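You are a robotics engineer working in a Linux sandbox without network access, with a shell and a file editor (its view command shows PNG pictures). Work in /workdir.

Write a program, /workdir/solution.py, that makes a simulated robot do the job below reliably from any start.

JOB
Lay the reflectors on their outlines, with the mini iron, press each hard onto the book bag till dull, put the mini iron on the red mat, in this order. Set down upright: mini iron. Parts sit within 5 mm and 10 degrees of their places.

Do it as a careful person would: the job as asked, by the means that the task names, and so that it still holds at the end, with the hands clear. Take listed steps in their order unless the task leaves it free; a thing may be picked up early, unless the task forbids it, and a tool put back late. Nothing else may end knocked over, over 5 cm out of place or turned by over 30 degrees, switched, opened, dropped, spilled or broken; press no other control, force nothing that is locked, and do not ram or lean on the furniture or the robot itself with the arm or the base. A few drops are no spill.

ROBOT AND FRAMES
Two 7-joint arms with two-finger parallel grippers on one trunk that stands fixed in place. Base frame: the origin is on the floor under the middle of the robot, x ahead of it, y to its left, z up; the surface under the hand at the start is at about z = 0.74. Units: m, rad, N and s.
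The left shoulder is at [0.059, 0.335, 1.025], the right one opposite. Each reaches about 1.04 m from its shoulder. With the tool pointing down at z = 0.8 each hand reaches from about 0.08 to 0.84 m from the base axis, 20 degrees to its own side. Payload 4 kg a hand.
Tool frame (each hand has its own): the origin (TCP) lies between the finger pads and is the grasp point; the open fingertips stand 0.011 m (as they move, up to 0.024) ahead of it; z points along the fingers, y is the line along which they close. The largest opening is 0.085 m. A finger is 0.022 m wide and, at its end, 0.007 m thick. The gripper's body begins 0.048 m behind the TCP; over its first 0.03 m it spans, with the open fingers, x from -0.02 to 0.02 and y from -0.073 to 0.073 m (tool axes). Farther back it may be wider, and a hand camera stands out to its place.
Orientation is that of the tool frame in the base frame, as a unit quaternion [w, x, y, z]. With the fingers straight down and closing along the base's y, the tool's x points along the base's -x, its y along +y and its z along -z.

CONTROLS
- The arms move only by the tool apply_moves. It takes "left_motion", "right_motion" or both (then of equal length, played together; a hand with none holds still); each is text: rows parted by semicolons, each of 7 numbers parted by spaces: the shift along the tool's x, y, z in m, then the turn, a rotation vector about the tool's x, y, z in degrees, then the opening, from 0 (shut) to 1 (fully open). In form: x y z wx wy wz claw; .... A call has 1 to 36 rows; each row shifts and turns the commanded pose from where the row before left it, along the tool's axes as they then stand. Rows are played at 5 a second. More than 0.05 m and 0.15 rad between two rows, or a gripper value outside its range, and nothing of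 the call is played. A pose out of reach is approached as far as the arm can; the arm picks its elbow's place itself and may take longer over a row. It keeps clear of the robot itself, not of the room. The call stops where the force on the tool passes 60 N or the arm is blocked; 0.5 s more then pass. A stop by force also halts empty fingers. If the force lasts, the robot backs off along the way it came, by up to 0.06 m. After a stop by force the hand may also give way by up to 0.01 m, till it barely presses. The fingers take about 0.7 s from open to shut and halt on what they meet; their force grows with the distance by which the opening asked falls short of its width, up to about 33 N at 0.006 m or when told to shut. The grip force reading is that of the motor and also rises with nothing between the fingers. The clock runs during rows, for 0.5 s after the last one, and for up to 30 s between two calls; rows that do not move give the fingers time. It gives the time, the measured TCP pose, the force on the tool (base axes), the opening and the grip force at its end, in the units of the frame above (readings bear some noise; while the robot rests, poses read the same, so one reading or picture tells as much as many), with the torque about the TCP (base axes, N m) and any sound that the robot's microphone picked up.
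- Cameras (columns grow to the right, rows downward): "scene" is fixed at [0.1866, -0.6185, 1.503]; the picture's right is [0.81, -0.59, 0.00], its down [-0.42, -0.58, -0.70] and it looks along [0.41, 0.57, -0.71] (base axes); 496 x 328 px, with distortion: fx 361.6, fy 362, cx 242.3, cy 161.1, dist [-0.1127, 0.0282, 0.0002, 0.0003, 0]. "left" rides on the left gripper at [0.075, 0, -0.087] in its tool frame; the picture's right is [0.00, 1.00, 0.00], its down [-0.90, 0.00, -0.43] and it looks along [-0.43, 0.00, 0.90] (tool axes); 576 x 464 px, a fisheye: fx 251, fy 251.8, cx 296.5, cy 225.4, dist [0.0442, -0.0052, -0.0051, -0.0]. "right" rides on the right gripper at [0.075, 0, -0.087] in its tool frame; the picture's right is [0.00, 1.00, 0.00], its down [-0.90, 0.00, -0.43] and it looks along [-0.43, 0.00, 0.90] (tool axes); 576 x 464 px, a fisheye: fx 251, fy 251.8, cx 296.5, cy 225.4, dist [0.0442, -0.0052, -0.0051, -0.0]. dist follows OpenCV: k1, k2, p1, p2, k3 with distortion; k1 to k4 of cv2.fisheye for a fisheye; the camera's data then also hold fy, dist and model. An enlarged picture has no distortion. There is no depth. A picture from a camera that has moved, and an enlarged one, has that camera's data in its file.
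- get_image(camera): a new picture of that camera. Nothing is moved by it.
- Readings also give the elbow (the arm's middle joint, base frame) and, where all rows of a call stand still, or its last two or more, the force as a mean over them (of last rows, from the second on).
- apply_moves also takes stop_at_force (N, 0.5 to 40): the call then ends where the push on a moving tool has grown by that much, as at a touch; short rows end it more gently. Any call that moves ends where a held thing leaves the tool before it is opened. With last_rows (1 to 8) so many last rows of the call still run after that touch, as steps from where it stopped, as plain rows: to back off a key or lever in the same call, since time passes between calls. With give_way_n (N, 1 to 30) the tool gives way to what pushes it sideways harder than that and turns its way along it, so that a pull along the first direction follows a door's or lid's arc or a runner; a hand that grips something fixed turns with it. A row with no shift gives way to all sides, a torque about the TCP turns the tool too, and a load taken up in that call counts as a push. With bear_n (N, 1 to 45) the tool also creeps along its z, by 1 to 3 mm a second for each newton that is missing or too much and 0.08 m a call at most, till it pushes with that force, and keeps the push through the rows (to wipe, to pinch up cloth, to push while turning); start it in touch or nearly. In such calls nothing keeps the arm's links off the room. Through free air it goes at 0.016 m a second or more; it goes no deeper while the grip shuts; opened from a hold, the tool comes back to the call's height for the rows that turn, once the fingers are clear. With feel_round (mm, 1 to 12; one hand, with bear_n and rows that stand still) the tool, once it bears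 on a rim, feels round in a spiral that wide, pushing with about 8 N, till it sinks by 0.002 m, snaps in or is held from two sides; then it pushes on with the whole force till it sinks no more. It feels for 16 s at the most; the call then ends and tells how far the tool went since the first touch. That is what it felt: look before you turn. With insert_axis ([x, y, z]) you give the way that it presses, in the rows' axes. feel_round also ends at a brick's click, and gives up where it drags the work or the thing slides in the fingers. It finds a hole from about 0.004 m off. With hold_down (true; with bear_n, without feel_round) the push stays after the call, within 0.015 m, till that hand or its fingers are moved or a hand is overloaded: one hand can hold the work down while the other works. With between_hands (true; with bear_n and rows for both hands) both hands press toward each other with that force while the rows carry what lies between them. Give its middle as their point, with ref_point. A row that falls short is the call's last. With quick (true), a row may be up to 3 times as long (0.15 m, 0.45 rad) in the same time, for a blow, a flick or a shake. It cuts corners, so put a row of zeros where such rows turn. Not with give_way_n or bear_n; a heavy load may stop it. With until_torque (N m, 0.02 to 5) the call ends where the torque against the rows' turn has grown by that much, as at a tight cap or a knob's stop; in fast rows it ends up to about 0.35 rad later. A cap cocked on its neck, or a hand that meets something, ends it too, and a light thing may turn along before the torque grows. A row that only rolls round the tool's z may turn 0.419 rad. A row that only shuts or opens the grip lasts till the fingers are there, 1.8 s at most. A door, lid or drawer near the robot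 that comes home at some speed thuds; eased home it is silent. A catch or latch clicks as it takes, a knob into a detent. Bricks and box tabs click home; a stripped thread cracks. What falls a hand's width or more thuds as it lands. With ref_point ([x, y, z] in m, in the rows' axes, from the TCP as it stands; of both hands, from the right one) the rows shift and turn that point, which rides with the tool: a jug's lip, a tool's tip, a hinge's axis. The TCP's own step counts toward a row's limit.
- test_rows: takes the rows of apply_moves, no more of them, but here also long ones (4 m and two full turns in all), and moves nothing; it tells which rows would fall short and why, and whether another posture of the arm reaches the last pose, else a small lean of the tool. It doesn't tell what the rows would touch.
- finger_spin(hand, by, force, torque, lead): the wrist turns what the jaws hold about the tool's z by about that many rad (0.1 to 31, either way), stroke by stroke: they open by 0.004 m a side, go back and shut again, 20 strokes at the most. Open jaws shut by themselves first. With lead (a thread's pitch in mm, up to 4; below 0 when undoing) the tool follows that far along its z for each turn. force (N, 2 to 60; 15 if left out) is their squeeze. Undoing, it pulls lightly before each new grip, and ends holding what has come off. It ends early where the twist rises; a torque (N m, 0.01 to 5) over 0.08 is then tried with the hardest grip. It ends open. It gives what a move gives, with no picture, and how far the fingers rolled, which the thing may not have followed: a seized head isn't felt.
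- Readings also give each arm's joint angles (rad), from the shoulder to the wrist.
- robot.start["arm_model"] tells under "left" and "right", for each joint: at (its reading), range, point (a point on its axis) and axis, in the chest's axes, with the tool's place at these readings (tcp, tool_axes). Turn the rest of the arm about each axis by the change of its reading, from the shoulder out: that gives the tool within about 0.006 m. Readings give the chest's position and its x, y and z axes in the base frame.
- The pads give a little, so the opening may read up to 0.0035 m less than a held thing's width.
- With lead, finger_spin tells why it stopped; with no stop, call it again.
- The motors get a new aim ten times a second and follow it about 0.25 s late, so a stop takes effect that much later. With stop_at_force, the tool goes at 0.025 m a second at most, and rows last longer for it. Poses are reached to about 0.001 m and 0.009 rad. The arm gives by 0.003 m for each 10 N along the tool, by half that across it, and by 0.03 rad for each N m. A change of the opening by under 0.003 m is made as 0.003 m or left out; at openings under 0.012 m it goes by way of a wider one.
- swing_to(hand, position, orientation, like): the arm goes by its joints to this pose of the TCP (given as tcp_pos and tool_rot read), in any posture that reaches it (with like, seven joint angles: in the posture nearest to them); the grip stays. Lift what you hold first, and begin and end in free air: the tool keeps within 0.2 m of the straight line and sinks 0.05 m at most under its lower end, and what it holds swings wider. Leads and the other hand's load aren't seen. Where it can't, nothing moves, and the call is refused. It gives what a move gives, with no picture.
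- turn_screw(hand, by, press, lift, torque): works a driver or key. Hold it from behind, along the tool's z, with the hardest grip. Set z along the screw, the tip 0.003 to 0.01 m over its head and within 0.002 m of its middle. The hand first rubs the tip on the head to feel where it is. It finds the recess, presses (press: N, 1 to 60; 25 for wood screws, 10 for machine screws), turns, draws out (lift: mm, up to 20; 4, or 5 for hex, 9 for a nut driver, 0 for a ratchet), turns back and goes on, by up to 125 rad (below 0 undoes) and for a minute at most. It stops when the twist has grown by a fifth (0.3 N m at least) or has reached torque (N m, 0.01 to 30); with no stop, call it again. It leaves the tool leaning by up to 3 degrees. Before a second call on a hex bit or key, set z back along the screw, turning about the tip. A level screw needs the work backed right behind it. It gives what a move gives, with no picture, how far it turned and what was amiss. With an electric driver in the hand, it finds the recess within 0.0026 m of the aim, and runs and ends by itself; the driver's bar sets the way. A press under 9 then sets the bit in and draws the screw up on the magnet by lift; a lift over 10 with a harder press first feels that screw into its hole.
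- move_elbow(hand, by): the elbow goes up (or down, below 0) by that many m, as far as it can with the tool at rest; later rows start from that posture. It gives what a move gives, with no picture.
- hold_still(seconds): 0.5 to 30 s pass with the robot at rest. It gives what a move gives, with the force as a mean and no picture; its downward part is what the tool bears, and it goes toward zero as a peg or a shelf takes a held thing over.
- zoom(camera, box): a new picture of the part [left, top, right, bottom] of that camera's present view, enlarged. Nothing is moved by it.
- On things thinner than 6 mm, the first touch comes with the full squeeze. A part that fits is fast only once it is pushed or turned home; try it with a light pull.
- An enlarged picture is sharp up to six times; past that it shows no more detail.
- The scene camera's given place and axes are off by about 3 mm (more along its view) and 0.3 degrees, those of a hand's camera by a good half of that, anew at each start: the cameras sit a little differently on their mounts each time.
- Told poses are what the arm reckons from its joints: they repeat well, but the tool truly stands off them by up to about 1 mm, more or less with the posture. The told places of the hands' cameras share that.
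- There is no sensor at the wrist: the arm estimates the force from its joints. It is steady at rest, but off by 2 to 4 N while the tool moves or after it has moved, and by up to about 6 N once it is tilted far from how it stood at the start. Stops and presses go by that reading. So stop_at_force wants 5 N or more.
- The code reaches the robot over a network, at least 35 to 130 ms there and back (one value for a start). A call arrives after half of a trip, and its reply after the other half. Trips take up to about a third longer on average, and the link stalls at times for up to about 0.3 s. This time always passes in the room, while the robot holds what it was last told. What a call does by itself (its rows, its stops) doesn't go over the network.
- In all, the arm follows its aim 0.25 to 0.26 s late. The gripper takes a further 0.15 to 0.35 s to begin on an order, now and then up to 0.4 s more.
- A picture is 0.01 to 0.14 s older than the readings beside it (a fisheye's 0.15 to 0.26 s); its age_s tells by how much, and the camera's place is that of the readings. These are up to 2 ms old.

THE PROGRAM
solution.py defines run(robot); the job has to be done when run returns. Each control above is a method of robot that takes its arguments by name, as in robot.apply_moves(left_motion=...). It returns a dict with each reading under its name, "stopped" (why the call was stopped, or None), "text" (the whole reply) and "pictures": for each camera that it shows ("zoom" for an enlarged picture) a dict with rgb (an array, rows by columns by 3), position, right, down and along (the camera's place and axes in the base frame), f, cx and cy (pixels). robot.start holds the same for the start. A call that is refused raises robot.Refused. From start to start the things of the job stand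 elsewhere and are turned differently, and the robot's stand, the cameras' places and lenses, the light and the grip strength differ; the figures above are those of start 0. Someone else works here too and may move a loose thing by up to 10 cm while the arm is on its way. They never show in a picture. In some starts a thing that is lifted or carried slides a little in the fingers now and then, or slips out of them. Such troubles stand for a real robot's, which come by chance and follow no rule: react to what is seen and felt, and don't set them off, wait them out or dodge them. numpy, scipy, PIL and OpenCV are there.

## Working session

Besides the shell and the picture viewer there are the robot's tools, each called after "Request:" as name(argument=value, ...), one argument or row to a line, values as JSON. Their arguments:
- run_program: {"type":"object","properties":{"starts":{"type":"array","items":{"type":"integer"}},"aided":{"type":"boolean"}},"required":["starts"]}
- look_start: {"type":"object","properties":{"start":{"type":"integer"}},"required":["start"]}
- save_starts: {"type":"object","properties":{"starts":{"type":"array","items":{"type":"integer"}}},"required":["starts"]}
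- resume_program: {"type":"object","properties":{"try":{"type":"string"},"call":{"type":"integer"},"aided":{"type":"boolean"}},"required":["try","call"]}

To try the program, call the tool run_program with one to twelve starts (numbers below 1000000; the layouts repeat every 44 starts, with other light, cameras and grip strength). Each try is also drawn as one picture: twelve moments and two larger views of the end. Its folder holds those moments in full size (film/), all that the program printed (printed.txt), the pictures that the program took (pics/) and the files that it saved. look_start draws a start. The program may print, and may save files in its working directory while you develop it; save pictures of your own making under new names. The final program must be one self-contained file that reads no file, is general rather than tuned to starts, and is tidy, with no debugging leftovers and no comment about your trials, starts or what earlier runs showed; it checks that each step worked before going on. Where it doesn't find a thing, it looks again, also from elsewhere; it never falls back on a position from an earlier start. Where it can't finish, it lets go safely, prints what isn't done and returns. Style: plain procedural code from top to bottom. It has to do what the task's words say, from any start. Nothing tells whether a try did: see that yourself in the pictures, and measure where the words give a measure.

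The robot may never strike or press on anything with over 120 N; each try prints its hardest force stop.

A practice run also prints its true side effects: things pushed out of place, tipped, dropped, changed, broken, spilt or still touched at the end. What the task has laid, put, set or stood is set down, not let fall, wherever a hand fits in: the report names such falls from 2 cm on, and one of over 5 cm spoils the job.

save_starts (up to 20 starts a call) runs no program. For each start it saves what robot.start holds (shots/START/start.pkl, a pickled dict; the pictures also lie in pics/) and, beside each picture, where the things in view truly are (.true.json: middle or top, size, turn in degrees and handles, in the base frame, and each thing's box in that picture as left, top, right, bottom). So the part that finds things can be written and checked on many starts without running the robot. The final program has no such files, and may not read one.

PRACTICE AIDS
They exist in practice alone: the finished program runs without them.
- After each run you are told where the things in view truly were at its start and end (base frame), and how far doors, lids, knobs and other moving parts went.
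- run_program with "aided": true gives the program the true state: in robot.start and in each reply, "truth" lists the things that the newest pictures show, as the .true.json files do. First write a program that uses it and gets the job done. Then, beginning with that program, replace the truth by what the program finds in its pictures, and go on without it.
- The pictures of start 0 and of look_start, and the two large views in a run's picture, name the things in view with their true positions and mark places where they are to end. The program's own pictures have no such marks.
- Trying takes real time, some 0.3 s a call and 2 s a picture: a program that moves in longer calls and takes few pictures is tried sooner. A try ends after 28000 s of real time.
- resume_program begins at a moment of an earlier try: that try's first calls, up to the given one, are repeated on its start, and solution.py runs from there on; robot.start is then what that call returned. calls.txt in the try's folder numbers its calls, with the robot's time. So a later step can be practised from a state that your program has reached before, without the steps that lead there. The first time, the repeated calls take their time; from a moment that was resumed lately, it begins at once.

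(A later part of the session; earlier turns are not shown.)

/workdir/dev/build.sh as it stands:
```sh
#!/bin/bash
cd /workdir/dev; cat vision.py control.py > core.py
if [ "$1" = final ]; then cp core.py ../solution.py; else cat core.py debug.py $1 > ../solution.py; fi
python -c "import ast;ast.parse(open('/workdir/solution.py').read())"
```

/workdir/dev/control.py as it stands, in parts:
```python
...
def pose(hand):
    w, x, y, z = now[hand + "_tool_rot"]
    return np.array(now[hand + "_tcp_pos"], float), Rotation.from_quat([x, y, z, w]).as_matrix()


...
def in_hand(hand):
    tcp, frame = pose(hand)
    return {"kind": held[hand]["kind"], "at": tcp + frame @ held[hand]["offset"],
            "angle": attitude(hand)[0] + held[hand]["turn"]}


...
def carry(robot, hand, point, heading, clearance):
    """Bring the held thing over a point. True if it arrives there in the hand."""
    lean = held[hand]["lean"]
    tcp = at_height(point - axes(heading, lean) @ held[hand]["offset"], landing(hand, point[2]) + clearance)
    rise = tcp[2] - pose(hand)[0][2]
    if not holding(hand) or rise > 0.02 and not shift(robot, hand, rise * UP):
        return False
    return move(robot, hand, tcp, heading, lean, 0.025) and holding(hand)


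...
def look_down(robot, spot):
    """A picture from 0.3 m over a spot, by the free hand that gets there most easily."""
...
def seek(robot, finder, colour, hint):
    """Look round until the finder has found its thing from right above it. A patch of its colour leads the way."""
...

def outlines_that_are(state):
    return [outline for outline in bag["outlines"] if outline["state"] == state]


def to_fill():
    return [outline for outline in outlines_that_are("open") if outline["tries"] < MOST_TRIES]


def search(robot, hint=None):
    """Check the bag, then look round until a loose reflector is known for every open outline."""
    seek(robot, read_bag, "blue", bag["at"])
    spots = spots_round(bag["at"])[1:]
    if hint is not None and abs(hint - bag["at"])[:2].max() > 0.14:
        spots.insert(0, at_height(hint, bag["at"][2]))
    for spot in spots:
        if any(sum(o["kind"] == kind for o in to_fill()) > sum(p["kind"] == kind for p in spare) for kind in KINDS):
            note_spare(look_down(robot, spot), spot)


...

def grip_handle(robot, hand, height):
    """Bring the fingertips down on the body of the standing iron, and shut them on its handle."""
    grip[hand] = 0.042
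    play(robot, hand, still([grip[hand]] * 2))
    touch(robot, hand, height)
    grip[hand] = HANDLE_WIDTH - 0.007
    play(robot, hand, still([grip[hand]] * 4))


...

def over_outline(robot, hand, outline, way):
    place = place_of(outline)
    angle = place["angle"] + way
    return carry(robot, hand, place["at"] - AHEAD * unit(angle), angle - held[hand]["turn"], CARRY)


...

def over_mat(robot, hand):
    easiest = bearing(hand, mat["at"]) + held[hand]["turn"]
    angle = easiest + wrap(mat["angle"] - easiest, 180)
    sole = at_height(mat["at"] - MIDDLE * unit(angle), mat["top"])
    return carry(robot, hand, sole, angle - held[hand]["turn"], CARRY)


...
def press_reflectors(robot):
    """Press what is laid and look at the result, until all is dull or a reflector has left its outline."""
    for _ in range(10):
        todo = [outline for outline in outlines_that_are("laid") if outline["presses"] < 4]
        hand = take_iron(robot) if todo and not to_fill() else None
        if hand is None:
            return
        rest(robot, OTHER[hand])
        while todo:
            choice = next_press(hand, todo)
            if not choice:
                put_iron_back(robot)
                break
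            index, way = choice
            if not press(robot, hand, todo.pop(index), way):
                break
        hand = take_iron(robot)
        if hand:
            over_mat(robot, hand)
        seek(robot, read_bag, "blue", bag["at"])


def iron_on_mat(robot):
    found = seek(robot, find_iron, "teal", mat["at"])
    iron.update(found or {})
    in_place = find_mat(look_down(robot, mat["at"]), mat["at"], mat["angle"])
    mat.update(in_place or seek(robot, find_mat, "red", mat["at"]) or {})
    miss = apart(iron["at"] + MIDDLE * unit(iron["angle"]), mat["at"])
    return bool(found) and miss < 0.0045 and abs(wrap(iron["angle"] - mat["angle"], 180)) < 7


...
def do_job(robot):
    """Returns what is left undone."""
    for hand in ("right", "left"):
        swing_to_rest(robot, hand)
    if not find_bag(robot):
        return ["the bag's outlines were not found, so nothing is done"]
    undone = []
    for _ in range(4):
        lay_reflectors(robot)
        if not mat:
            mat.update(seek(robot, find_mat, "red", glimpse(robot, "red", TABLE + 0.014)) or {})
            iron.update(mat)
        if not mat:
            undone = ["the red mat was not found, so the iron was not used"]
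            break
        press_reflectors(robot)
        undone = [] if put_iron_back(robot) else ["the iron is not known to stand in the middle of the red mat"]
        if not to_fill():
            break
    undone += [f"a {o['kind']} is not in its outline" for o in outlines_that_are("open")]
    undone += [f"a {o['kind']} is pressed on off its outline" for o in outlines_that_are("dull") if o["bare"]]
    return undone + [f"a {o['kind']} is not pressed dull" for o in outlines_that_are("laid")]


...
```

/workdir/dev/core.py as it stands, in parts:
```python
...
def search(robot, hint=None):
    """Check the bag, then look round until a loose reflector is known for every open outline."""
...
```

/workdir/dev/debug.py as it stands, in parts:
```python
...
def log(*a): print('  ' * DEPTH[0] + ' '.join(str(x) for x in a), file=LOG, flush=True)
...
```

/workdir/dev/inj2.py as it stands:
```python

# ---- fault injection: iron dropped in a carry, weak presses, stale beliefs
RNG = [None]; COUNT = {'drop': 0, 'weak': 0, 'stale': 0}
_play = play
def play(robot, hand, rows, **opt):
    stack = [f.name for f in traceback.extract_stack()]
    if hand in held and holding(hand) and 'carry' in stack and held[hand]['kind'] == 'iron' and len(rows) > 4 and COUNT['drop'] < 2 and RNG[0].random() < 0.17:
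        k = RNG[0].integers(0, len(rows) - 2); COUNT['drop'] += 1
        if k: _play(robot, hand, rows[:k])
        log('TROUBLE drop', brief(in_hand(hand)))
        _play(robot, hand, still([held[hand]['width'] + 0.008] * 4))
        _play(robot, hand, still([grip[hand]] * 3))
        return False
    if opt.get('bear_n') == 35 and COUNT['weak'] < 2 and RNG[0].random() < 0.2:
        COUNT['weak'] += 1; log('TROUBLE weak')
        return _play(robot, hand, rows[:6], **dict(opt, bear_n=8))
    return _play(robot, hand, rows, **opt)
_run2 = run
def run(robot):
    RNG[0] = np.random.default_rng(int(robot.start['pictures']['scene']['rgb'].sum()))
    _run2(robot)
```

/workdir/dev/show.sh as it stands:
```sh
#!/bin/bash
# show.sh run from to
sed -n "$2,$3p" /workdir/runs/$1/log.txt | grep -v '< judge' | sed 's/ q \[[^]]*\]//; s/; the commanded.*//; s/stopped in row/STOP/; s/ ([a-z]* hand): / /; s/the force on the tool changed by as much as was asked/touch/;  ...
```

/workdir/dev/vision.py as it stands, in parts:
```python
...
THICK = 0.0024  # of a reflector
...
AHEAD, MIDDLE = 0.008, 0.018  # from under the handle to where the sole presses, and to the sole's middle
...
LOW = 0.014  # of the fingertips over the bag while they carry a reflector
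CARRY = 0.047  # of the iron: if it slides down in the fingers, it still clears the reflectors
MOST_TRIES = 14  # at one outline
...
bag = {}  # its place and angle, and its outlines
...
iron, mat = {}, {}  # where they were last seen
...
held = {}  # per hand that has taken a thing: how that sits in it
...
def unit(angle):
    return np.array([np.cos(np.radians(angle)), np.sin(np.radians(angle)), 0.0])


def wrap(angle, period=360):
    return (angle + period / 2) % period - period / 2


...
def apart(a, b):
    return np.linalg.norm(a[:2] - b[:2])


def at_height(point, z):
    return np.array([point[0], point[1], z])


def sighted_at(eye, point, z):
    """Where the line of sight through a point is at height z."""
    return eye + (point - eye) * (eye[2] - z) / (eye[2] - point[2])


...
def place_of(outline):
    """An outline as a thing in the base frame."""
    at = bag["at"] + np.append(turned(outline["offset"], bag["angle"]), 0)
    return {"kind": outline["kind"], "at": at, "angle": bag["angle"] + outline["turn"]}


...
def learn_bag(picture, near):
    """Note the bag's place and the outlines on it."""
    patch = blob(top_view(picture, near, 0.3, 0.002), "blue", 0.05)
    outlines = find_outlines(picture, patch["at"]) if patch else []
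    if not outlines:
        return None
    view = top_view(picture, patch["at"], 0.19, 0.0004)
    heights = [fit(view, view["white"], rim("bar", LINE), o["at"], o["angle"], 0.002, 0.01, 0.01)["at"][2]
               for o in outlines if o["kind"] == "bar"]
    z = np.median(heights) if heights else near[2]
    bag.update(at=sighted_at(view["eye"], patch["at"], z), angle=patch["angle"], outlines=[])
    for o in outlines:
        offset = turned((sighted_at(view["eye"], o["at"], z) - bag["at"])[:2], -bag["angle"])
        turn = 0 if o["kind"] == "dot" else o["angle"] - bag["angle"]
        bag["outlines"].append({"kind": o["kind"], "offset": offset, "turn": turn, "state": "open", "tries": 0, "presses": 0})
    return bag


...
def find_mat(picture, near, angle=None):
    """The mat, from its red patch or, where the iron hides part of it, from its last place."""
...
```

```bash
cd /workdir/dev && python ev.py 021 | cut -c1-900; grep -n "follow_bag" ../runs/021_start57/log.txt | awk -F'>' '{print $1 $2}' | cut -c1-140 | awk 'NR>18 && NR<45'
```

```text
021_start57 llllllll miss 2.1 bright 1.44 dull 0 lays 8 press 26 grasp 1 seat 2 swing 2 | Not done: a ch
      65:STOP the held thing left the tool(bear) ; 95:STOP the held thing left the tool(bear) ; 154:STOP the held thing left the tool(bear) ; 338:TROUBLE drop <iron [ 0.6102 -0.0149  0.8095] 374.9 m0.00> ; 341:press False ; 345:follow_bag False ; 348:follow_bag False ; 351:follow_bag False ; 354:follow_bag False ; 357:follow_bag False ; 360:follow_bag False ; 363:follow_bag False ; 366:follow_bag False ; 370:follow_bag False ; 373:follow_bag False ; 376:follow_bag False ; 379:follow_bag False ; 382:follow_bag False ; 385:follow_bag False ; 388:follow_bag False ; 391:follow_bag False ; 394:follow_bag False ; 397:follow_bag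 False ; 400:follow_bag False ; 403:follow_bag False ; 406:follow_bag False ; 409:follow_bag False ; 413:follow_bag False ; 416:follow_bag False ; 419:follow_bag False ; 422:follow_bag False ; 425:follow_bag False ; 428:follow_bag False ; 431:follow_bag False ; 437:follo
021_start62 dddddddd miss 2.8 bright 1.44 dull 1.68 lays 9 press 9 grasp 1 seat 1 swing 2 | All reflectors
      36:STOP the held thing left the tool(bear) ; 66:STOP the held thing left the tool(bear) ; 96:STOP the held thing left the tool(bear) ; 244:STOP the held thing left the tool(bear) ; 413:TROUBLE weak
021_start63 dddddddd miss 2.7 bright 1.42 dull 0.77 lays 8 press 10 grasp 2 seat 2 swing 2 | All reflectors
      126:STOP the held thing left the tool(bear) ; 156:STOP the held thing left the tool(bear) ; 244:STOP the held thing left the tool(bear) ; 319:TROUBLE drop <iron [ 0.6575 -0.0965  0.8089] 374.8 m0.00> ; 322:press False ; 338:STOP the held thing left the tool ; 339:press False ; 343:let_go False ; 421:STOP the arm was blocked; the com(bear)
021_start64 dddddddd miss 3.1 bright 1.37 dull 0.76 lays 8 press 11 grasp 3 seat 3 swing 2 | All reflectors
      37:STOP the held thing left the tool(bear) ; 68:STOP the held thing left the tool(bear) ; 98:STOP the held thing left the tool(bear) ; 129:STOP the held thing left the tool(bear) ; 160:STOP the held thing left the tool(bear) ; 190:STOP the held thing left the tool(bear) ; 249:STOP the held thing left the tool(bear) ; 315:TROUBLE weak ; 322:TROUBLE drop <iron [ 0.6555 -0.1986  0.8103] 371.9 m0.00> ; 325:press False ; 329:let_go False ; 424:TROUBLE drop <iron [ 0.5907 -0.0421  0.8101] 84.9 m0.00> ; 427:press False ; 431:let_go False
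021_start65 dddddddd miss 2.5 bright 1.4 dull 1.4 lays 8 press 11 grasp 3 seat 3 swing 2 | All reflectors
      35:STOP the held thing left the tool(bear) ; 65:STOP the held thing left the tool(bear) ; 95:STOP the held thing left the tool(bear) ; 306:TROUBLE weak ; 325:TROUBLE drop <iron [ 0.6093 -0.0182  0.8139] 375.0 m0.00> ; 328:press False ; 332:let_go False ; 427:TROUBLE drop <iron [0.5404 0.0851 0.8125] 90.2 m0.00> ; 430:press False ; 434:let_go False
021_start66 dddddddd miss 2.6 bright 1.23 dull 0.74 lays 8 press 12 grasp 3 seat 3 swing 2 | All reflectors
      36:STOP the held thing left the tool(bear) ; 66:STOP the held thing left the tool(bear) ; 96:STOP the held thing left the tool(bear) ; 155:STOP the held thing left the tool(bear) ; 303:TROUBLE drop <iron [ 0.6545 -0.1649  0.8078] 373.3 m0.00> ; 306:press False ; 310:let_go False ; 356:TROUBLE drop <iron [ 0.6557 -0.1262  0.8119] 14.9 m0.00> ; 359:press False ; 363:let_go False ; 402:TROUBLE weak ; 414:TROUBLE weak ; 514:STOP the arm was blocked; the com(bear)
304:  < follow_bag True <bag [ 0.5871 -0.0325  0.7621] 89.9 llllllll[([0.604, -0.03, 0.756], -90.0, 0)]
316:  < follow_bag True <bag [ 0.5871 -0.0318  0.7624] 90.0 llllllll[([0.605, -0.03, 0.756], -90.0, 0)]
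328:  < follow_bag True <bag [ 0.5878 -0.0312  0.763 ] 90.0 llllllll[([0.605, -0.029, 0.756], -90.0, 0)]
345:< follow_bag False <bag [ 0.5878 -0.0312  0.763 ] 90.0 llllllll[([0.567, -0.308, 0.756], -92.0, 0)]
348:< follow_bag False <bag [ 0.5878 -0.0312  0.763 ] 90.0 llllllll[([0.567, -0.308, 0.756], -92.0, 0)]
351:< follow_bag False <bag [ 0.5878 -0.0312  0.763 ] 90.0 llllllll[([0.567, -0.308, 0.756], -92.0, 0)]
354:< follow_bag False <bag [ 0.5878 -0.0312  0.763 ] 90.0 llllllll[([0.567, -0.309, 0.756], -92.0, 0)]
357:< follow_bag False <bag [ 0.5878 -0.0312  0.763 ] 90.0 llllllll[([0.567, -0.309, 0.756], -92.0, 0)]
360:< follow_bag False <bag [ 0.5878 -0.0312  0.763 ] 90.0 llllllll[([0.566, -0.309, 0.756], -92.0, 0)]
363:< follow_bag False <bag [ 0.5878 -0.0312  0.763 ] 90.0 llllllll[([0.566, -0.309, 0.756], -92.0, 0)]
366:< follow_bag False <bag [ 0.5878 -0.0312  0.763 ] 90.0 llllllll[([0.566, -0.31, 0.756], -92.0, 0)]
370:< follow_bag False <bag [ 0.5878 -0.0312  0.763 ] 90.0 llllllll[([0.566, -0.31, 0.756], -92.0, 0)]
373:< follow_bag False <bag [ 0.5878 -0.0312  0.763 ] 90.0 llllllll[([0.566, -0.31, 0.756], -92.0, 0)]
376:< follow_bag False <bag [ 0.5878 -0.0312  0.763 ] 90.0 llllllll[([0.566, -0.31, 0.756], -92.0, 0)]
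379:< follow_bag False <bag [ 0.5878 -0.0312  0.763 ] 90.0 llllllll[([0.566, -0.311, 0.756], -92.0, 0)]
382:< follow_bag False <bag [ 0.5878 -0.0312  0.763 ] 90.0 llllllll[([0.566, -0.311, 0.756], -92.0, 0)]
385:< follow_bag False <bag [ 0.5878 -0.0312  0.763 ] 90.0 llllllll[([0.566, -0.311, 0.756], -92.0, 0)]
388:< follow_bag False <bag [ 0.5878 -0.0312  0.763 ] 90.0 llllllll[([0.566, -0.311, 0.756], -92.0, 0)]
391:< follow_bag False <bag [ 0.5878 -0.0312  0.763 ] 90.0 llllllll[([0.566, -0.312, 0.756], -92.0, 0)]
394:< follow_bag False <bag [ 0.5878 -0.0312  0.763 ] 90.0 llllllll[([0.566, -0.312, 0.756], -92.0, 0)]
397:< follow_bag False <bag [ 0.5878 -0.0312  0.763 ] 90.0 llllllll[([0.566, -0.312, 0.756], -92.0, 0)]
400:< follow_bag False <bag [ 0.5878 -0.0312  0.763 ] 90.0 llllllll[([0.566, -0.312, 0.756], -92.0, 0)]
403:< follow_bag False <bag [ 0.5878 -0.0312  0.763 ] 90.0 llllllll[([0.566, -0.312, 0.756], -92.0, 0)]
406:< follow_bag False <bag [ 0.5878 -0.0312  0.763 ] 90.0 llllllll[([0.566, -0.313, 0.756], -92.0, 0)]
409:< follow_bag False <bag [ 0.5878 -0.0312  0.763 ] 90.0 llllllll[([0.566, -0.313, 0.756], -92.0, 0)]
413:< follow_bag False <bag [ 0.5878 -0.0312  0.763 ] 90.0 llllllll[([0.567, -0.313, 0.756], -92.0, 0)]
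```

View /workdir/runs/021_start57/film.png

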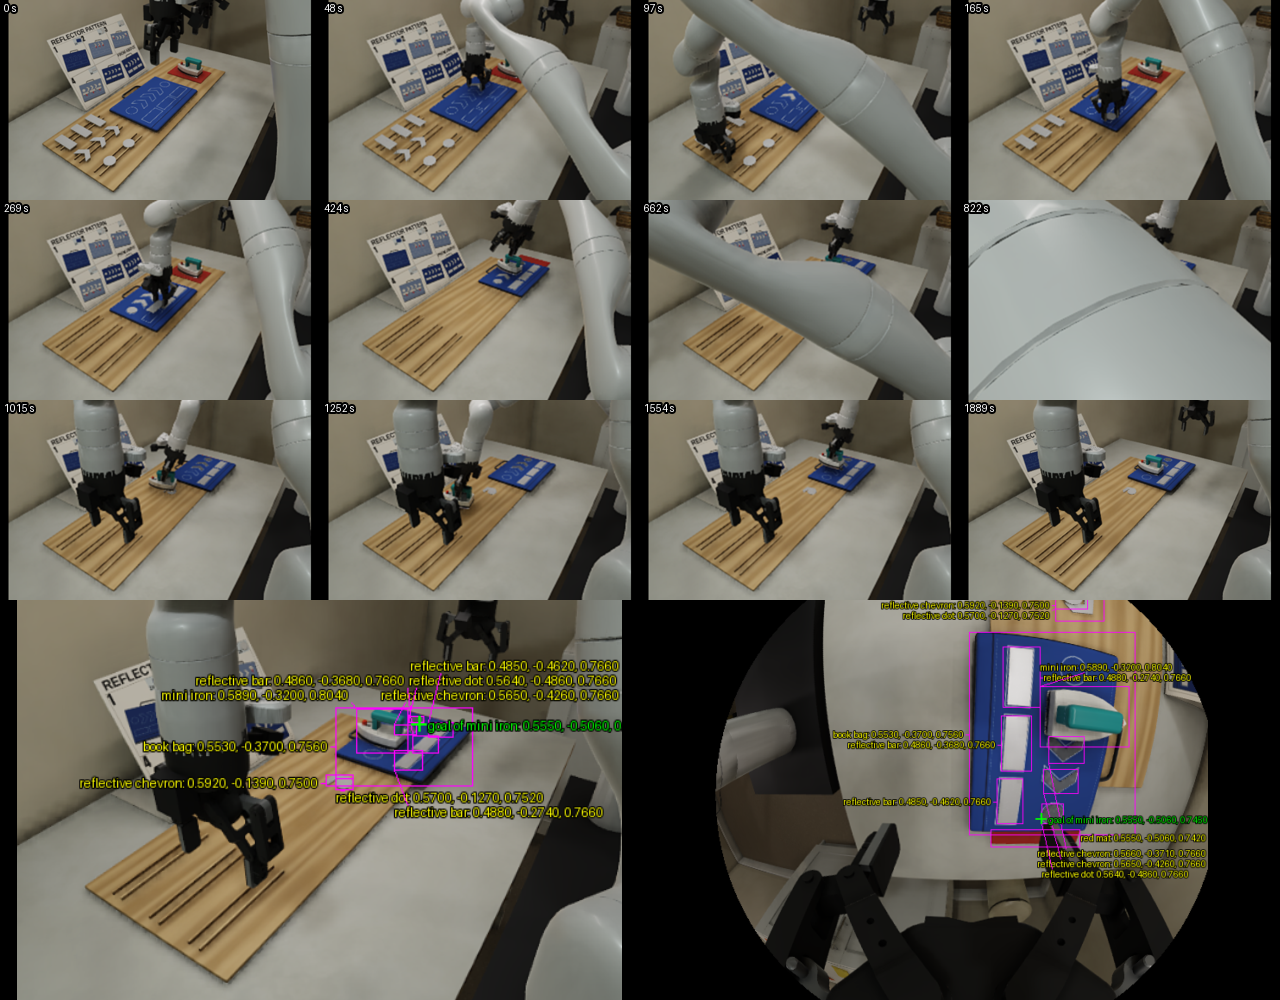

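```bash
cd /workdir/dev && ./show.sh 021_start57 324 346 200; echo; ./show.sh 021_start63 312 350 200
```

```text
> press [, right, <O chevron [ 0.617 -0.032] laid t1 p0 miss 0.7 shine 1.62>, 105]
 # 174 t=343.2 right [0.6124, -0.0312, 0.8674] o 0.0277 F [-1.2, 0.8, -4.2] 
 # 175 zoom pic 35 press
 < check_hold None <iron [ 0.6089 -0.0332 0.8095] 374.9 m0.00>[-0.0192 0.0011 0.0548]([0.627, -0.027, 0.848], 15.0, 1)
 < follow_bag True <bag [ 0.5878 -0.0312 0.763 ] 90.0 llllllll>[([0.605, -0.029, 0.756], -90.0, 0)]
 # 176 t=344.6 right [0.6137, -0.0315, 0.8675] o 0.0277 F [-0.2, 0.3, -3.8] 
 # 177 t=347.7 right [0.614, -0.0315, 0.8251] o 0.0277 F [-1.6, 3.2, -0.1] {'stop_at_force': 6} STOP 13 touch
 # 178 t=355.4 right [0.6142, -0.0307, 0.8246] o 0.0277 F [-4.3, -1.3, 31.4] {'bear_n': 35} 
 # 179 t=356.9 right [0.6174, -0.029, 0.841] o 0.0277 F [0.0, 2.3, -4.5] 
 # 180 t=357.9 right [0.6169, -0.0292, 0.869] o 0.0277 F [0.0, 0.2, -5.5] 
 # 181 t=359.0 right [0.6144, -0.0309, 0.8674] o 0.0277 F [-2.3, 2.1, -6.2] 
< press True 
> press [, right, <O chevron [0.617 0.024] laid t1 p0 miss 0.8 shine 1.59>, 105]
 # 182 t=360.1 right [0.6139, -0.0126, 0.8674] o 0.0277 F [-0.4, 1.2, -5.4] 
 TROUBLE drop <iron [ 0.6102 -0.0149 0.8095] 374.9 m0.00>
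 # 183 t=361.9 right [0.6138, -0.013, 0.8678] o 0.0361 F [1.0, 2.2, 1.2] 
 # 184 t=363.9 right [0.6138, -0.0129, 0.8677] o 0.0274 F [1.2, 2.4, 1.1] 
< press False 
# 185 t=367.9 right [0.5752, -0.3139, 0.8683] o 0.0274 F [2.8, 12.5, 15.8] 
# 186 t=373.6 left [0.529, -0.0314, 0.9696] o 0.0851 F [0.6, -1.0, -1.0] 
# 187 zoom pic 36 look_down
< follow_bag False <bag [ 0.5878 -0.0312 0.763 ] 90.0 llllllll>[([0.567, -0.308, 0.756], -92.0, 0)]
# 188 t=376.0 left [0.4742, -0.2171, 0.9637] o 0.0851 F [0.7, -0.8, -3.0] 

 # 165 t=334.1 right [0.6604, -0.0961, 0.8242] o 0.0276 F [-1.2, -1.4, -1.0] {'stop_at_force': 6} STOP 14 touch
 # 166 t=341.9 right [0.6614, -0.0956, 0.824] o 0.0276 F [-5.7, -3.7, 34.1] {'bear_n': 35} 
 # 167 t=343.4 right [0.6641, -0.094, 0.8394] o 0.0276 F [-2.3, -0.6, -5.0] 
 # 168 t=344.3 right [0.6639, -0.0943, 0.8684] o 0.0276 F [-1.0, -0.5, -3.9] 
 # 169 t=345.4 right [0.6604, -0.0961, 0.8671] o 0.0276 F [0.1, -0.6, -1.7] 
< press True 
> press [, right, <O chevron [ 0.665 -0.034] laid t1 p0 miss 0.4 shine 1.51>, 105]
 TROUBLE drop <iron [ 0.6575 -0.0965 0.8089] 374.8 m0.00>
 # 170 t=347.2 right [0.6604, -0.096, 0.8672] o 0.0361 F [1.2, -1.6, 2.6] 
 # 171 t=349.3 right [0.6604, -0.0961, 0.8671] o 0.0271 F [1.2, -2.1, 2.5] 
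< press False 
# 172 t=353.0 right [0.6204, -0.2697, 0.8585] o 0.0271 F [0.6, -0.4, 1.4] 
# 173 t=358.6 left [0.576, 0.0206, 0.9696] o 0.0851 F [-0.2, 1.1, 0.9] 
# 174 zoom pic 36 look_down
< follow_bag True <bag [0.6383 0.0213 0.7664] 90.0 llllllll>[([0.655, 0.02, 0.756], -90.0, 0)]
< note_spare None []
# 175 t=364.9 left [0.4199, 0.3803, 0.9797] o 0.0851 F [1.5, -1.5, 1.0] 
> press [, right, <O chevron [ 0.668 -0.033] laid t1 p0 miss 0.5 shine 1.52>, 105]
 # 176 t=367.0 right [0.6479, -0.1183, 0.8683] o 0.0168 F [0.5, -1.2, -1.3] STOP 8 the held thing left the tool
< press False 
> let_go [, right]
 # 177 t=370.3 right [0.6481, -0.118, 0.8671] o 0.0573 F [0.1, -0.8, -0.3] 
 # 178 t=371.9 right [0.6477, -0.1185, 0.9365] o 0.0575 F [-2.1, -2.4, -0.2] 
< let_go False 
> grasp_iron []
 # 179 t=373.6 right [0.5864, -0.1185, 0.9569] o 0.0851 F [-0.5, -1.4, -0.7] 
 # 180 zoom pic 37 look_down
 < find_iron < [ 0.6289 -0.1594 0.7504] 12.6 m0.00> [([0.65, -0.158, 0.787], 13.0, 0)]
 # 181 t=375.0 right [0.5692, -0.159, 0.9558] o 0.0851 F [-1.2, -0.6, -1.1] 
 # 182 zoom pic 38 look_down
 < find_iron < [ 0.6286 -0.1614 0.7485] 12.6 m0.00> [([0.65, -0.158, 0.787], 13.0, 0)]
```

```bash
cd /workdir/runs && python - <<'EOF'
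import re,glob,os,numpy as np
rows=[]
for d in sorted(glob.glob('01[6-9]_start*')+glob.glob('021_start*')):
    f=d+'/log.txt'
    if not os.path.exists(f): continue
    L=open(f).read().split('\n')
    tag=None;Z={}
    for l in L:
        m=re.search(r' pic \d+ (\w+)',l)
        if m: tag=m.group(1)
        m=re.search(r'< (learn_bag|follow_bag True) <bag \[([^]]*)\]',l)
        if m: Z.setdefault('learn' if m.group(1)=='learn_bag' else tag,[]).append(float(m.group(2).split()[2]))
        m=re.search(r'< find_mat < \[([^]]*)\]',l)
        if m: Z.setdefault('mat',[]).append(float(m.group(1).split()[2]))
    print(d,' '.join(f"{k} {1000*(min(v)-(.754 if k=='mat' else .765)):+.1f}..{1000*(max(v)-(.754 if k=='mat' else .765)):+.1f}" for k,v in Z.items() if k in('learn','look_down','press','mat')))
EOF
```

```text
016_start12 learn +0.0..+1.0 look_down +0.7..+1.0 mat -5.8..-5.6 press -3.2..+0.6
016_start16 learn +0.4..+0.4 look_down -2.9..+0.6 mat -2.0..-1.9 press -0.8..+0.7
016_start2 learn +1.3..+1.3 look_down +1.3..+1.6 mat -1.2..-0.6 press +2.0..+2.7
016_start20 learn -0.1..-0.1 look_down -0.8..-0.3 mat -3.4..-2.7 press -1.2..+0.0
016_start3 learn +5.0..+5.0 look_down +1.6..+5.2 mat +1.9..+2.5 press +5.0..+5.7
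016_start4 learn -0.3..-0.1 look_down -0.1..+5.4 mat -5.9..-5.4 press -1.8..-0.5
016_start7 learn -0.3..+0.0 look_down +0.4..+3.4 mat -4.3..-3.9 press -1.5..+0.1
016_start9 learn +0.1..+2.5 look_down -0.1..+0.1 mat -5.4..-4.6 press -4.6..-3.0
017_start101 learn -4.5..-4.5 look_down -4.1..+0.3 mat -6.1..-5.9 press -5.5..-3.5
017_start102 learn +0.8..+0.8 look_down +0.8..+4.2 mat -2.4..-2.0 press +0.2..+1.8
017_start103 learn +0.5..+0.5 look_down +0.3..+0.9 mat -1.1..-1.0 press +0.9..+2.3
017_start104 learn +0.6..+0.6 look_down +0.8..+1.9 mat -4.7..-4.0 press -0.7..+0.3
017_start105 learn +4.0..+4.0 look_down +3.9..+4.6 mat -0.9..-0.8 press +2.2..+3.7
017_start106 learn -0.1..-0.1 look_down -3.7..-0.1 mat -3.2..-2.6 press -1.2..+0.9
017_start107 learn +0.2..+1.4 look_down +0.3..+0.6 mat -2.6..-2.0 press +0.4..+1.6
017_start108 learn +3.5..+3.5 look_down +1.9..+3.7 mat +0.5..+1.8 press +0.8..+3.6
017_start109 learn +1.1..+2.4 look_down +2.3..+2.6 mat -2.5..-2.5 press +1.6..+2.3
017_start110 learn +4.0..+4.7 look_down +3.8..+4.0 mat -6.4..-6.1 press -3.2..-1.9
017_start111 learn +1.2..+2.4 look_down +2.7..+3.9 mat -2.7..-2.4 press +0.8..+2.0
017_start112 learn +1.9..+1.9 look_down +2.2..+3.4 mat -0.5..+0.2 press +0.8..+2.5
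018_start50 learn -4.6..-2.4 look_down -3.9..-1.8 mat -5.8..-5.3 press -4.4..-3.1
018_start51 learn +0.2..+0.2 look_down -1.0..+0.9 mat -4.1..-3.8 press -0.5..+0.5
018_start52 learn -0.2..+1.0 look_down -0.3..+1.0 mat -3.6..-2.8 press +0.2..+1.5
018_start53 learn +0.2..+0.5 look_down +0.4..+4.0 mat +0.7..+1.2 press +2.8..+3.9
018_start54 learn +0.4..+2.3 look_down +2.2..+2.6 mat -1.0..-1.0 press +1.3..+2.1
018_start55 learn -3.9..-3.9 look_down -4.1..+0.4 mat -5.3..-5.0 press -4.3..-3.3
018_start56 learn +4.6..+4.6 look_down +4.4..+4.8 mat -2.2..-1.6 press +0.5..+1.9
018_start57 learn -2.8..-2.8 look_down -3.1..+1.0 mat -5.6..-5.2 press -3.4..-2.2
019_start51 learn +0.9..+0.9 look_down -0.3..+1.2 mat -4.0..-3.6 press -0.3..+0.3
019_start53 learn +0.4..+0.5 look_down +0.3..+1.2 mat +0.0..+0.9 press +2.7..+3.5
019_start57 learn -3.3..-3.3 look_down -3.5..+0.7 mat -6.2..-6.0 press -4.9..-1.9
019_start58 learn -2.6..-2.6 look_down -2.8..+1.9 mat -5.7..-5.6 press -3.8..-1.7
019_start59 learn -1.6..-1.6 look_down -1.6..+0.4 mat -4.6..-4.4 press -2.3..-0.9
019_start60 learn -3.5..-2.8 look_down -3.4..-1.0 mat -6.5..-5.6 press -3.7..-2.1
019_start61 learn -0.3..-0.3 look_down -0.2..+0.4 mat -2.7..-2.6 press -0.4..+1.3
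019_start62 learn +0.2..+0.2 look_down -0.4..+0.9 mat -2.0..-1.4 press -0.5..+1.9
021_start57 learn -1.5..-1.5 look_down -2.0..+1.7 mat -6.1..-6.1 press -2.9..-2.0
021_start62 learn +0.2..+0.2 look_down -0.5..+0.6 mat -1.9..-1.5 press +0.4..+2.0
021_start63 learn -2.8..-2.2 look_down -2.2..+1.5 mat -4.8..-4.4 press -2.8..-1.4
021_start64 learn +0.2..+0.2 look_down +0.4..+2.8 mat -3.8..-3.7 press -1.0..+1.9
021_start65 learn -1.5..-1.5 look_down -1.5..-1.2 mat -1.9..-1.2 press +1.2..+2.5
021_start66 learn +0.4..+0.4 look_down -2.4..+0.0 mat -1.9..-1.4 press -0.6..+0.5
```

```bash
cd /workdir/dev && python - <<'EOF'
s=open('control.py').read()
def rep(a,b):
    global s
    assert s.count(a)==1,(a,s.count(a))
    s=s.replace(a,b)
rep('rise > 0.02 and not shift','rise > 0.005 and not shift')
rep('''def outlines_that_are(state):
    return [outline for outline in bag["outlines"] if outline["state"] == state]


def to_fill():
    return [outline for outline in outlines_that_are("open") if outline["tries"] < MOST_TRIES]
''','''def check_bag(robot):
    bag["lost"] = not seek(robot, read_bag, "blue", bag["at"])


def outlines_that_are(state):
    return [outline for outline in bag["outlines"] if outline["state"] == state]


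def to_fill():
    return [outline for outline in outlines_that_are("open") if outline["tries"] < MOST_TRIES and not bag["lost"]]


def to_press():
    return [outline for outline in outlines_that_are("laid") if outline["presses"] < 4 and not bag["lost"]]
''')
rep('''    seek(robot, read_bag, "blue", bag["at"])
    spots =''','''    check_bag(robot)
    spots =''')
rep('''def over_outline(robot, hand, outline, way):
    place = place_of(outline)
    angle = place["angle"] + way
    return carry(robot, hand, place["at"] - AHEAD * unit(angle), angle - held[hand]["turn"], CARRY)
''','''def carry_iron(robot, hand, sole, angle):
    """Carry the iron at one height over what lies under it. The step between mat and bag is taken beside the mat."""
    levels = [(mat if apart(point, mat["at"]) < 0.06 else bag)["top"] for point in (in_hand(hand)["at"], sole)]
    beside = mat["at"] + 0.08 * (bag["at"] - mat["at"]) / apart(bag["at"], mat["at"]) - MIDDLE * unit(angle)
    stops = [at_height(beside, level) for level in levels if levels[0] != levels[1]] + [at_height(sole, levels[1])]
    return all(carry(robot, hand, stop, angle - held[hand]["turn"], CARRY) for stop in stops)


def over_outline(robot, hand, outline, way):
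    place = place_of(outline)
    angle = place["angle"] + way
    return carry_iron(robot, hand, place["at"] - AHEAD * unit(angle), angle)
''')
rep('''        grip_handle(robot, hand, height)
    down =''','''        grip_handle(robot, hand, height)
    bag["top"] = pose(hand)[0][2] - held[hand]["height"]
    down =''')
rep('''    sole = at_height(mat["at"] - MIDDLE * unit(angle), mat["top"])
    return carry(robot, hand, sole, angle - held[hand]["turn"], CARRY)''',
'''    return carry_iron(robot, hand, mat["at"] - MIDDLE * unit(angle), angle)''')
rep('''        todo = [outline for outline in outlines_that_are("laid") if outline["presses"] < 4]
''','''        todo = to_press()
''')
rep('''            over_mat(robot, hand)
        seek(robot, read_bag, "blue", bag["at"])
''','''            over_mat(robot, hand)
        check_bag(robot)
''')
rep('''    found = seek(robot, find_iron, "teal", mat["at"])
    iron.update(found or {})
    in_place = find_mat(look_down(robot, mat["at"]), mat["at"], mat["angle"])
    mat.update(in_place or seek(robot, find_mat, "red", mat["at"]) or {})
    miss = apart(iron["at"] + MIDDLE * unit(iron["angle"]), mat["at"])
    return bool(found) and miss < 0.0045 and abs(wrap(iron["angle"] - mat["angle"], 180)) < 7
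''','''    iron_seen = seek(robot, find_iron, "teal", mat["at"])
    mat_seen = find_mat(look_down(robot, mat["at"]), mat["at"], mat["angle"]) or seek(robot, find_mat, "red", mat["at"])
    iron.update(iron_seen or {})
    mat.update(mat_seen or {})
    miss = apart(iron["at"] + MIDDLE * unit(iron["angle"]), mat["at"])
    return bool(iron_seen and mat_seen) and miss < 0.0045 and abs(wrap(iron["angle"] - mat["angle"], 180)) < 7
''')
rep('''        if not to_fill():
            break
    undone +=''','''        if not (bag["lost"] or to_fill() or to_press()):
            break
    undone += ["the bag was lost from sight"] if bag["lost"] else []
    undone +=''')
open('control.py','w').write(s)
s=open('vision.py').read()
rep('''CARRY = 0.047  # of the iron: if it slides down in the fingers, it still clears the reflectors''',
    '''CARRY = 0.0475  # of the iron: just so high that, should it slip out, its handle falls clear of the fingers''')
rep('''    bag.update(at=sighted_at(view["eye"], patch["at"], z), angle=patch["angle"], outlines=[])
''','''    bag.update(at=sighted_at(view["eye"], patch["at"], z), angle=patch["angle"], outlines=[], lost=False)
    bag["top"] = z + THICK + 0.005  # on the safe side, until the iron has felt it
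''')
open('vision.py','w').write(s)
s=open('inj2.py').read()
rep("len(rows) > 4 and COUNT['drop'] < 2 and RNG[0].random() < 0.17","len(rows) > 3 and COUNT['drop'] < 4 and RNG[0].random() < 0.25")
open('inj2.py','w').write(s)
EOF
./build.sh inj2.py; grep -c SHORT ../runs/021*/log.txt; grep -h SHORT ../runs/021_start6*/log.txt | cut -c1-60,150-330 | head -20
```

```text
../runs/021_start57/log.txt:215
../runs/021_start62/log.txt:0
../runs/021_start63/log.txt:0
../runs/021_start64/log.txt:0
../runs/021_start65/log.txt:0
../runs/021_start66/log.txt:0
```

Request:
run_program(
  starts=[57,63,67,68,69,70],
  aided=true,
)

```text
start 57: the program ran to its end; ended at 781 s after 361 calls; force stops 0; side effects: none; picture: runs/022_start57/film.png
truly, at the start (base frame, m): book bag middle [0.604, -0.03, 0.756], turned -90.0 degrees; reflective chevron middle [0.607, 0.333, 0.757], turned -90.0 degrees; reflective chevron middle [0.607, 0.265, 0.757], turned -90.0 degrees; reflective chevron middle [0.607, 0.197, 0.757], turned -90.0 degrees; reflective dot middle [0.522, 0.31, 0.757], turned -90.0 degrees; reflective dot middle [0.522, 0.22, 0.757], turned -90.0 degrees; reflective bar middle [0.697, 0.333, 0.757], turned -90.0 degrees; reflective bar middle [0.697, 0.265, 0.757], turned -90.0 degrees; reflective bar middle [0.697, 0.197, 0.757], turned -90.0 degrees; mini iron middle [0.591, -0.32, 0.792], turned 0.0 degrees; red mat top [0.587, -0.32, 0.754], turned 0.0 degrees; mini iron slider middle [0.631, -0.32, 0.792], slid to 0.011 (shut 0.0, open 0.011); red mat middle [0.587, -0.32, 0.751], turned 0.0 degrees; reflector board middle [0.607, -0.03, 0.748], turned -90.0 degrees
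truly, at the end (base frame, m): book bag middle [0.608, -0.027, 0.756], turned -90.0 degrees; reflective chevron middle [0.621, 0.028, 0.766], turned -89.0 degrees; reflective chevron middle [0.621, -0.028, 0.766], turned -90.0 degrees; reflective chevron middle [0.621, -0.083, 0.766], turned -90.0 degrees; reflective dot middle [0.62, 0.088, 0.766], turned -29.0 degrees; reflective dot middle [0.622, -0.143, 0.766], turned -60.0 degrees; reflective bar middle [0.54, 0.068, 0.766], turned 0.0 degrees; reflective bar middle [0.542, -0.029, 0.766], turned 1.0 degrees; reflective bar middle [0.542, -0.122, 0.766], turned -180.0 degrees; mini iron middle [0.588, -0.32, 0.792], turned 0.0 degrees; red mat top [0.588, -0.319, 0.754], turned 0.0 degrees; mini iron slider middle [0.628, -0.32, 0.792], slid to 0.011 (shut 0.0, open 0.011); red mat middle [0.588, -0.319, 0.751], turned 0.0 degrees
truly, parts that move: mini iron slider slides from 0 (shut) to 11 (open) mm: 11 at the start, 11 to 11 on the way, 11 at the end
All reflectors are pressed on, and the iron is on its mat.

start 63: the program ran to its end; ended at 724 s after 345 calls; force stops 0; side effects: mini iron was let fall 4 cm into its place; picture: runs/022_start63/film.png
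truly, at the start (base frame, m): book bag middle [0.654, 0.02, 0.756], turned -90.0 degrees; reflective chevron middle [0.657, 0.383, 0.757], turned -90.0 degrees; reflective chevron middle [0.657, 0.315, 0.757], turned -90.0 degrees; reflective chevron middle [0.657, 0.247, 0.757], turned -90.0 degrees; reflective dot middle [0.572, 0.36, 0.757], turned -90.0 degrees; reflective dot middle [0.572, 0.27, 0.757], turned -90.0 degrees; reflective bar middle [0.747, 0.383, 0.757], turned -90.0 degrees; reflective bar middle [0.747, 0.315, 0.757], turned -90.0 degrees; reflective bar middle [0.747, 0.247, 0.757], turned -90.0 degrees; mini iron middle [0.641, -0.27, 0.792], turned 0.0 degrees; red mat top [0.637, -0.27, 0.754], turned 0.0 degrees; mini iron slider middle [0.681, -0.27, 0.792], slid to 0.011 (shut 0.0, open 0.011); reflector board middle [0.657, 0.02, 0.748], turned -90.0 degrees; red mat middle [0.637, -0.27, 0.751], turned 0.0 degrees
truly, at the end (base frame, m): book bag middle [0.657, 0.023, 0.756], turned -90.0 degrees; reflective chevron middle [0.671, 0.077, 0.766], turned -90.0 degrees; reflective chevron middle [0.669, -0.033, 0.766], turned -90.0 degrees; reflective dot middle [0.671, -0.092, 0.766], turned -60.0 degrees; reflective bar middle [0.589, 0.117, 0.766], turned 0.0 degrees; reflective bar middle [0.59, 0.022, 0.766], turned 0.0 degrees; reflective bar middle [0.59, -0.073, 0.766], turned 0.0 degrees; mini iron middle [0.638, -0.27, 0.792], turned 0.0 degrees; red mat top [0.638, -0.27, 0.754], turned 0.0 degrees; red mat middle [0.638, -0.27, 0.751], turned 0.0 degrees; mini iron slider middle [0.678, -0.27, 0.792], slid to 0.011 (shut 0.0, open 0.011)
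truly, parts that move: mini iron slider slides from 0 (shut) to 11 (open) mm: 11 at the start, 11 to 11 on the way, 11 at the end
All reflectors are pressed on, and the iron is on its mat.

start 67: the program ran to its end; ended at 699 s after 350 calls; force stops 0; side effects: none; picture: runs/022_start67/film.png
truly, at the start (base frame, m): book bag middle [0.604, -0.03, 0.756], turned -90.0 degrees; reflective chevron middle [0.607, 0.333, 0.757], turned -90.0 degrees; reflective chevron middle [0.607, 0.265, 0.757], turned -90.0 degrees; reflective chevron middle [0.607, 0.197, 0.757], turned -90.0 degrees; reflective dot middle [0.522, 0.31, 0.757], turned -90.0 degrees; reflective dot middle [0.522, 0.22, 0.757], turned -90.0 degrees; reflective bar middle [0.697, 0.333, 0.757], turned -90.0 degrees; reflective bar middle [0.697, 0.265, 0.757], turned -90.0 degrees; reflective bar middle [0.697, 0.197, 0.757], turned -90.0 degrees; mini iron middle [0.591, -0.32, 0.792], turned 0.0 degrees; red mat top [0.587, -0.32, 0.754], turned 0.0 degrees; mini iron slider middle [0.631, -0.32, 0.792], slid to 0.011 (shut 0.0, open 0.011); reflector board middle [0.607, -0.03, 0.748], turned -90.0 degrees; red mat middle [0.587, -0.32, 0.751], turned 0.0 degrees
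truly, at the end (base frame, m): book bag middle [0.607, -0.025, 0.756], turned -90.0 degrees; reflective chevron middle [0.621, 0.031, 0.766], turned -89.0 degrees; reflective chevron middle [0.621, -0.026, 0.766], turned -89.0 degrees; reflective chevron middle [0.62, -0.082, 0.766], turned -90.0 degrees; reflective dot middle [0.619, 0.089, 0.766], turned -30.0 degrees; reflective dot middle [0.62, -0.142, 0.766], turned -60.0 degrees; reflective bar middle [0.54, 0.068, 0.766], turned 1.0 degrees; reflective bar middle [0.541, -0.027, 0.766], turned -1.0 degrees; reflective bar middle [0.54, -0.121, 0.766], turned 178.0 degrees; mini iron middle [0.59, -0.319, 0.792], turned 0.0 degrees; red mat top [0.588, -0.32, 0.754], turned 0.0 degrees; mini iron slider middle [0.631, -0.319, 0.792], slid to 0.011 (shut 0.0, open 0.011); red mat middle [0.588, -0.32, 0.751], turned 0.0 degrees
truly, parts that move: mini iron slider slides from 0 (shut) to 11 (open) mm: 11 at the start, 11 to 11 on the way, 11 at the end
All reflectors are pressed on, and the iron is on its mat.

start 68: the program ran to its end; ended at 618 s after 310 calls; force stops 0; side effects: none; picture: runs/022_start68/film.png
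truly, at the start (base frame, m): book bag middle [0.604, -0.08, 0.756], turned -90.0 degrees; reflective chevron middle [0.607, 0.283, 0.757], turned -90.0 degrees; reflective chevron middle [0.607, 0.215, 0.757], turned -90.0 degrees; reflective chevron middle [0.607, 0.147, 0.757], turned -90.0 degrees; reflective dot middle [0.522, 0.26, 0.757], turned -90.0 degrees; reflective dot middle [0.522, 0.17, 0.757], turned -90.0 degrees; reflective bar middle [0.697, 0.283, 0.757], turned -90.0 degrees; reflective bar middle [0.697, 0.215, 0.757], turned -90.0 degrees; reflective bar middle [0.697, 0.147, 0.757], turned -90.0 degrees; mini iron middle [0.591, -0.37, 0.792], turned 0.0 degrees; red mat top [0.587, -0.37, 0.754], turned 0.0 degrees; mini iron slider middle [0.631, -0.37, 0.792], slid to 0.011 (shut 0.0, open 0.011); red mat middle [0.587, -0.37, 0.751], turned 0.0 degrees; reflector board middle [0.607, -0.08, 0.748], turned -90.0 degrees
truly, at the end (base frame, m): book bag middle [0.607, -0.076, 0.756], turned -90.0 degrees; reflective chevron middle [0.62, -0.019, 0.766], turned -90.0 degrees; reflective chevron middle [0.621, -0.077, 0.766], turned -89.0 degrees; reflective chevron middle [0.62, -0.131, 0.766], turned -90.0 degrees; reflective dot middle [0.622, 0.037, 0.766], turned -30.0 degrees; reflective dot middle [0.619, -0.192, 0.766], turned -150.0 degrees; reflective bar middle [0.54, 0.019, 0.766], turned 0.0 degrees; reflective bar middle [0.54, -0.076, 0.766], turned 0.0 degrees; reflective bar middle [0.54, -0.171, 0.766], turned 180.0 degrees; mini iron middle [0.589, -0.369, 0.792], turned 0.0 degrees; red mat top [0.588, -0.369, 0.754], turned 0.0 degrees; mini iron slider middle [0.629, -0.369, 0.792], slid to 0.011 (shut 0.0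, open 0.011); red mat middle [0.588, -0.369, 0.751], turned 0.0 degrees; reflector board middle [0.608, -0.079, 0.748], turned -90.0 degrees
truly, parts that move: mini iron slider slides from 0 (shut) to 11 (open) mm: 11 at the start, 11 to 11 on the way, 11 at the end
All reflectors are pressed on, and the iron is on its mat.

start 69: the program ran to its end; ended at 627 s after 318 calls; force stops 0; side effects: none; picture: runs/022_start69/film.png
truly, at the start (base frame, m): book bag middle [0.654, 0.02, 0.756], turned -90.0 degrees; reflective chevron middle [0.657, 0.383, 0.757], turned -90.0 degrees; reflective chevron middle [0.657, 0.315, 0.757], turned -90.0 degrees; reflective chevron middle [0.657, 0.247, 0.757], turned -90.0 degrees; reflective dot middle [0.572, 0.36, 0.757], turned -90.0 degrees; reflective dot middle [0.572, 0.27, 0.757], turned -90.0 degrees; reflective bar middle [0.747, 0.383, 0.757], turned -90.0 degrees; reflective bar middle [0.747, 0.315, 0.757], turned -90.0 degrees; reflective bar middle [0.747, 0.247, 0.757], turned -90.0 degrees; mini iron middle [0.641, -0.27, 0.792], turned 0.0 degrees; red mat top [0.637, -0.27, 0.754], turned 0.0 degrees; reflector board middle [0.657, 0.02, 0.748], turned -90.0 degrees; mini iron slider middle [0.681, -0.27, 0.792], slid to 0.011 (shut 0.0, open 0.011); red mat middle [0.637, -0.27, 0.751], turned 0.0 degrees
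truly, at the end (base frame, m): book bag middle [0.656, 0.022, 0.756], turned -90.0 degrees; reflective chevron middle [0.669, 0.076, 0.766], turned -90.0 degrees; reflective chevron middle [0.67, 0.021, 0.766], turned -89.0 degrees; reflective chevron middle [0.669, -0.033, 0.766], turned -90.0 degrees; reflective dot middle [0.669, 0.137, 0.766], turned -30.0 degrees; reflective dot middle [0.67, -0.092, 0.766], turned -60.0 degrees; reflective bar middle [0.589, 0.117, 0.766], turned 0.0 degrees; reflective bar middle [0.589, 0.022, 0.766], turned 0.0 degrees; reflective bar middle [0.59, -0.073, 0.766], turned 0.0 degrees; mini iron middle [0.639, -0.274, 0.792], turned 1.0 degrees; red mat top [0.637, -0.273, 0.754], turned 1.0 degrees; red mat middle [0.637, -0.273, 0.751], turned 1.0 degrees; mini iron slider middle [0.679, -0.273, 0.792], slid to 0.011 (shut 0.0, open 0.011)
truly, parts that move: mini iron slider slides from 0 (shut) to 11 (open) mm: 11 at the start, 11 to 11 on the way, 11 at the end
All reflectors are pressed on, and the iron is on its mat.

start 70: the program ran to its end; ended at 695 s after 342 calls; force stops 0; side effects: none; picture: runs/022_start70/film.png
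truly, at the start (base frame, m): book bag middle [0.654, -0.13, 0.756], turned -90.0 degrees; reflective chevron middle [0.657, 0.233, 0.757], turned -90.0 degrees; reflective chevron middle [0.657, 0.165, 0.757], turned -90.0 degrees; reflective chevron middle [0.657, 0.097, 0.757], turned -90.0 degrees; reflective dot middle [0.572, 0.21, 0.757], turned -90.0 degrees; reflective dot middle [0.572, 0.12, 0.757], turned -90.0 degrees; reflective bar middle [0.747, 0.233, 0.757], turned -90.0 degrees; reflective bar middle [0.747, 0.165, 0.757], turned -90.0 degrees; reflective bar middle [0.747, 0.097, 0.757], turned -90.0 degrees; mini iron middle [0.641, -0.42, 0.792], turned 0.0 degrees; red mat top [0.637, -0.42, 0.754], turned 0.0 degrees; mini iron slider middle [0.681, -0.42, 0.792], slid to 0.011 (shut 0.0, open 0.011); red mat middle [0.637, -0.42, 0.751], turned 0.0 degrees; reflector board middle [0.657, -0.13, 0.748], turned -90.0 degrees
truly, at the end (base frame, m): book bag middle [0.657, -0.128, 0.756], turned -90.0 degrees; reflective chevron middle [0.67, -0.073, 0.766], turned -90.0 degrees; reflective chevron middle [0.67, -0.128, 0.766], turned -90.0 degrees; reflective chevron middle [0.671, -0.183, 0.766], turned -88.0 degrees; reflective dot middle [0.671, -0.014, 0.766], turned -30.0 degrees; reflective dot middle [0.669, -0.245, 0.766], turned -158.0 degrees; reflective bar middle [0.589, -0.033, 0.766], turned 0.0 degrees; reflective bar middle [0.59, -0.127, 0.766], turned 179.0 degrees; reflective bar middle [0.59, -0.223, 0.766], turned 180.0 degrees; mini iron middle [0.638, -0.42, 0.792], turned -1.0 degrees; red mat top [0.638, -0.42, 0.754], turned 0.0 degrees; red mat middle [0.638, -0.42, 0.751], turned 0.0 degrees; mini iron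 slider middle [0.678, -0.42, 0.792], slid to 0.011 (shut 0.0, open 0.011); reflector board middle [0.658, -0.13, 0.748], turned -90.0 degrees
truly, parts that move: mini iron slider slides from 0 (shut) to 11 (open) mm: 11 at the start, 11 to 11 on the way, 11 at the end
All reflectors are pressed on, and the iron is on its mat.
```

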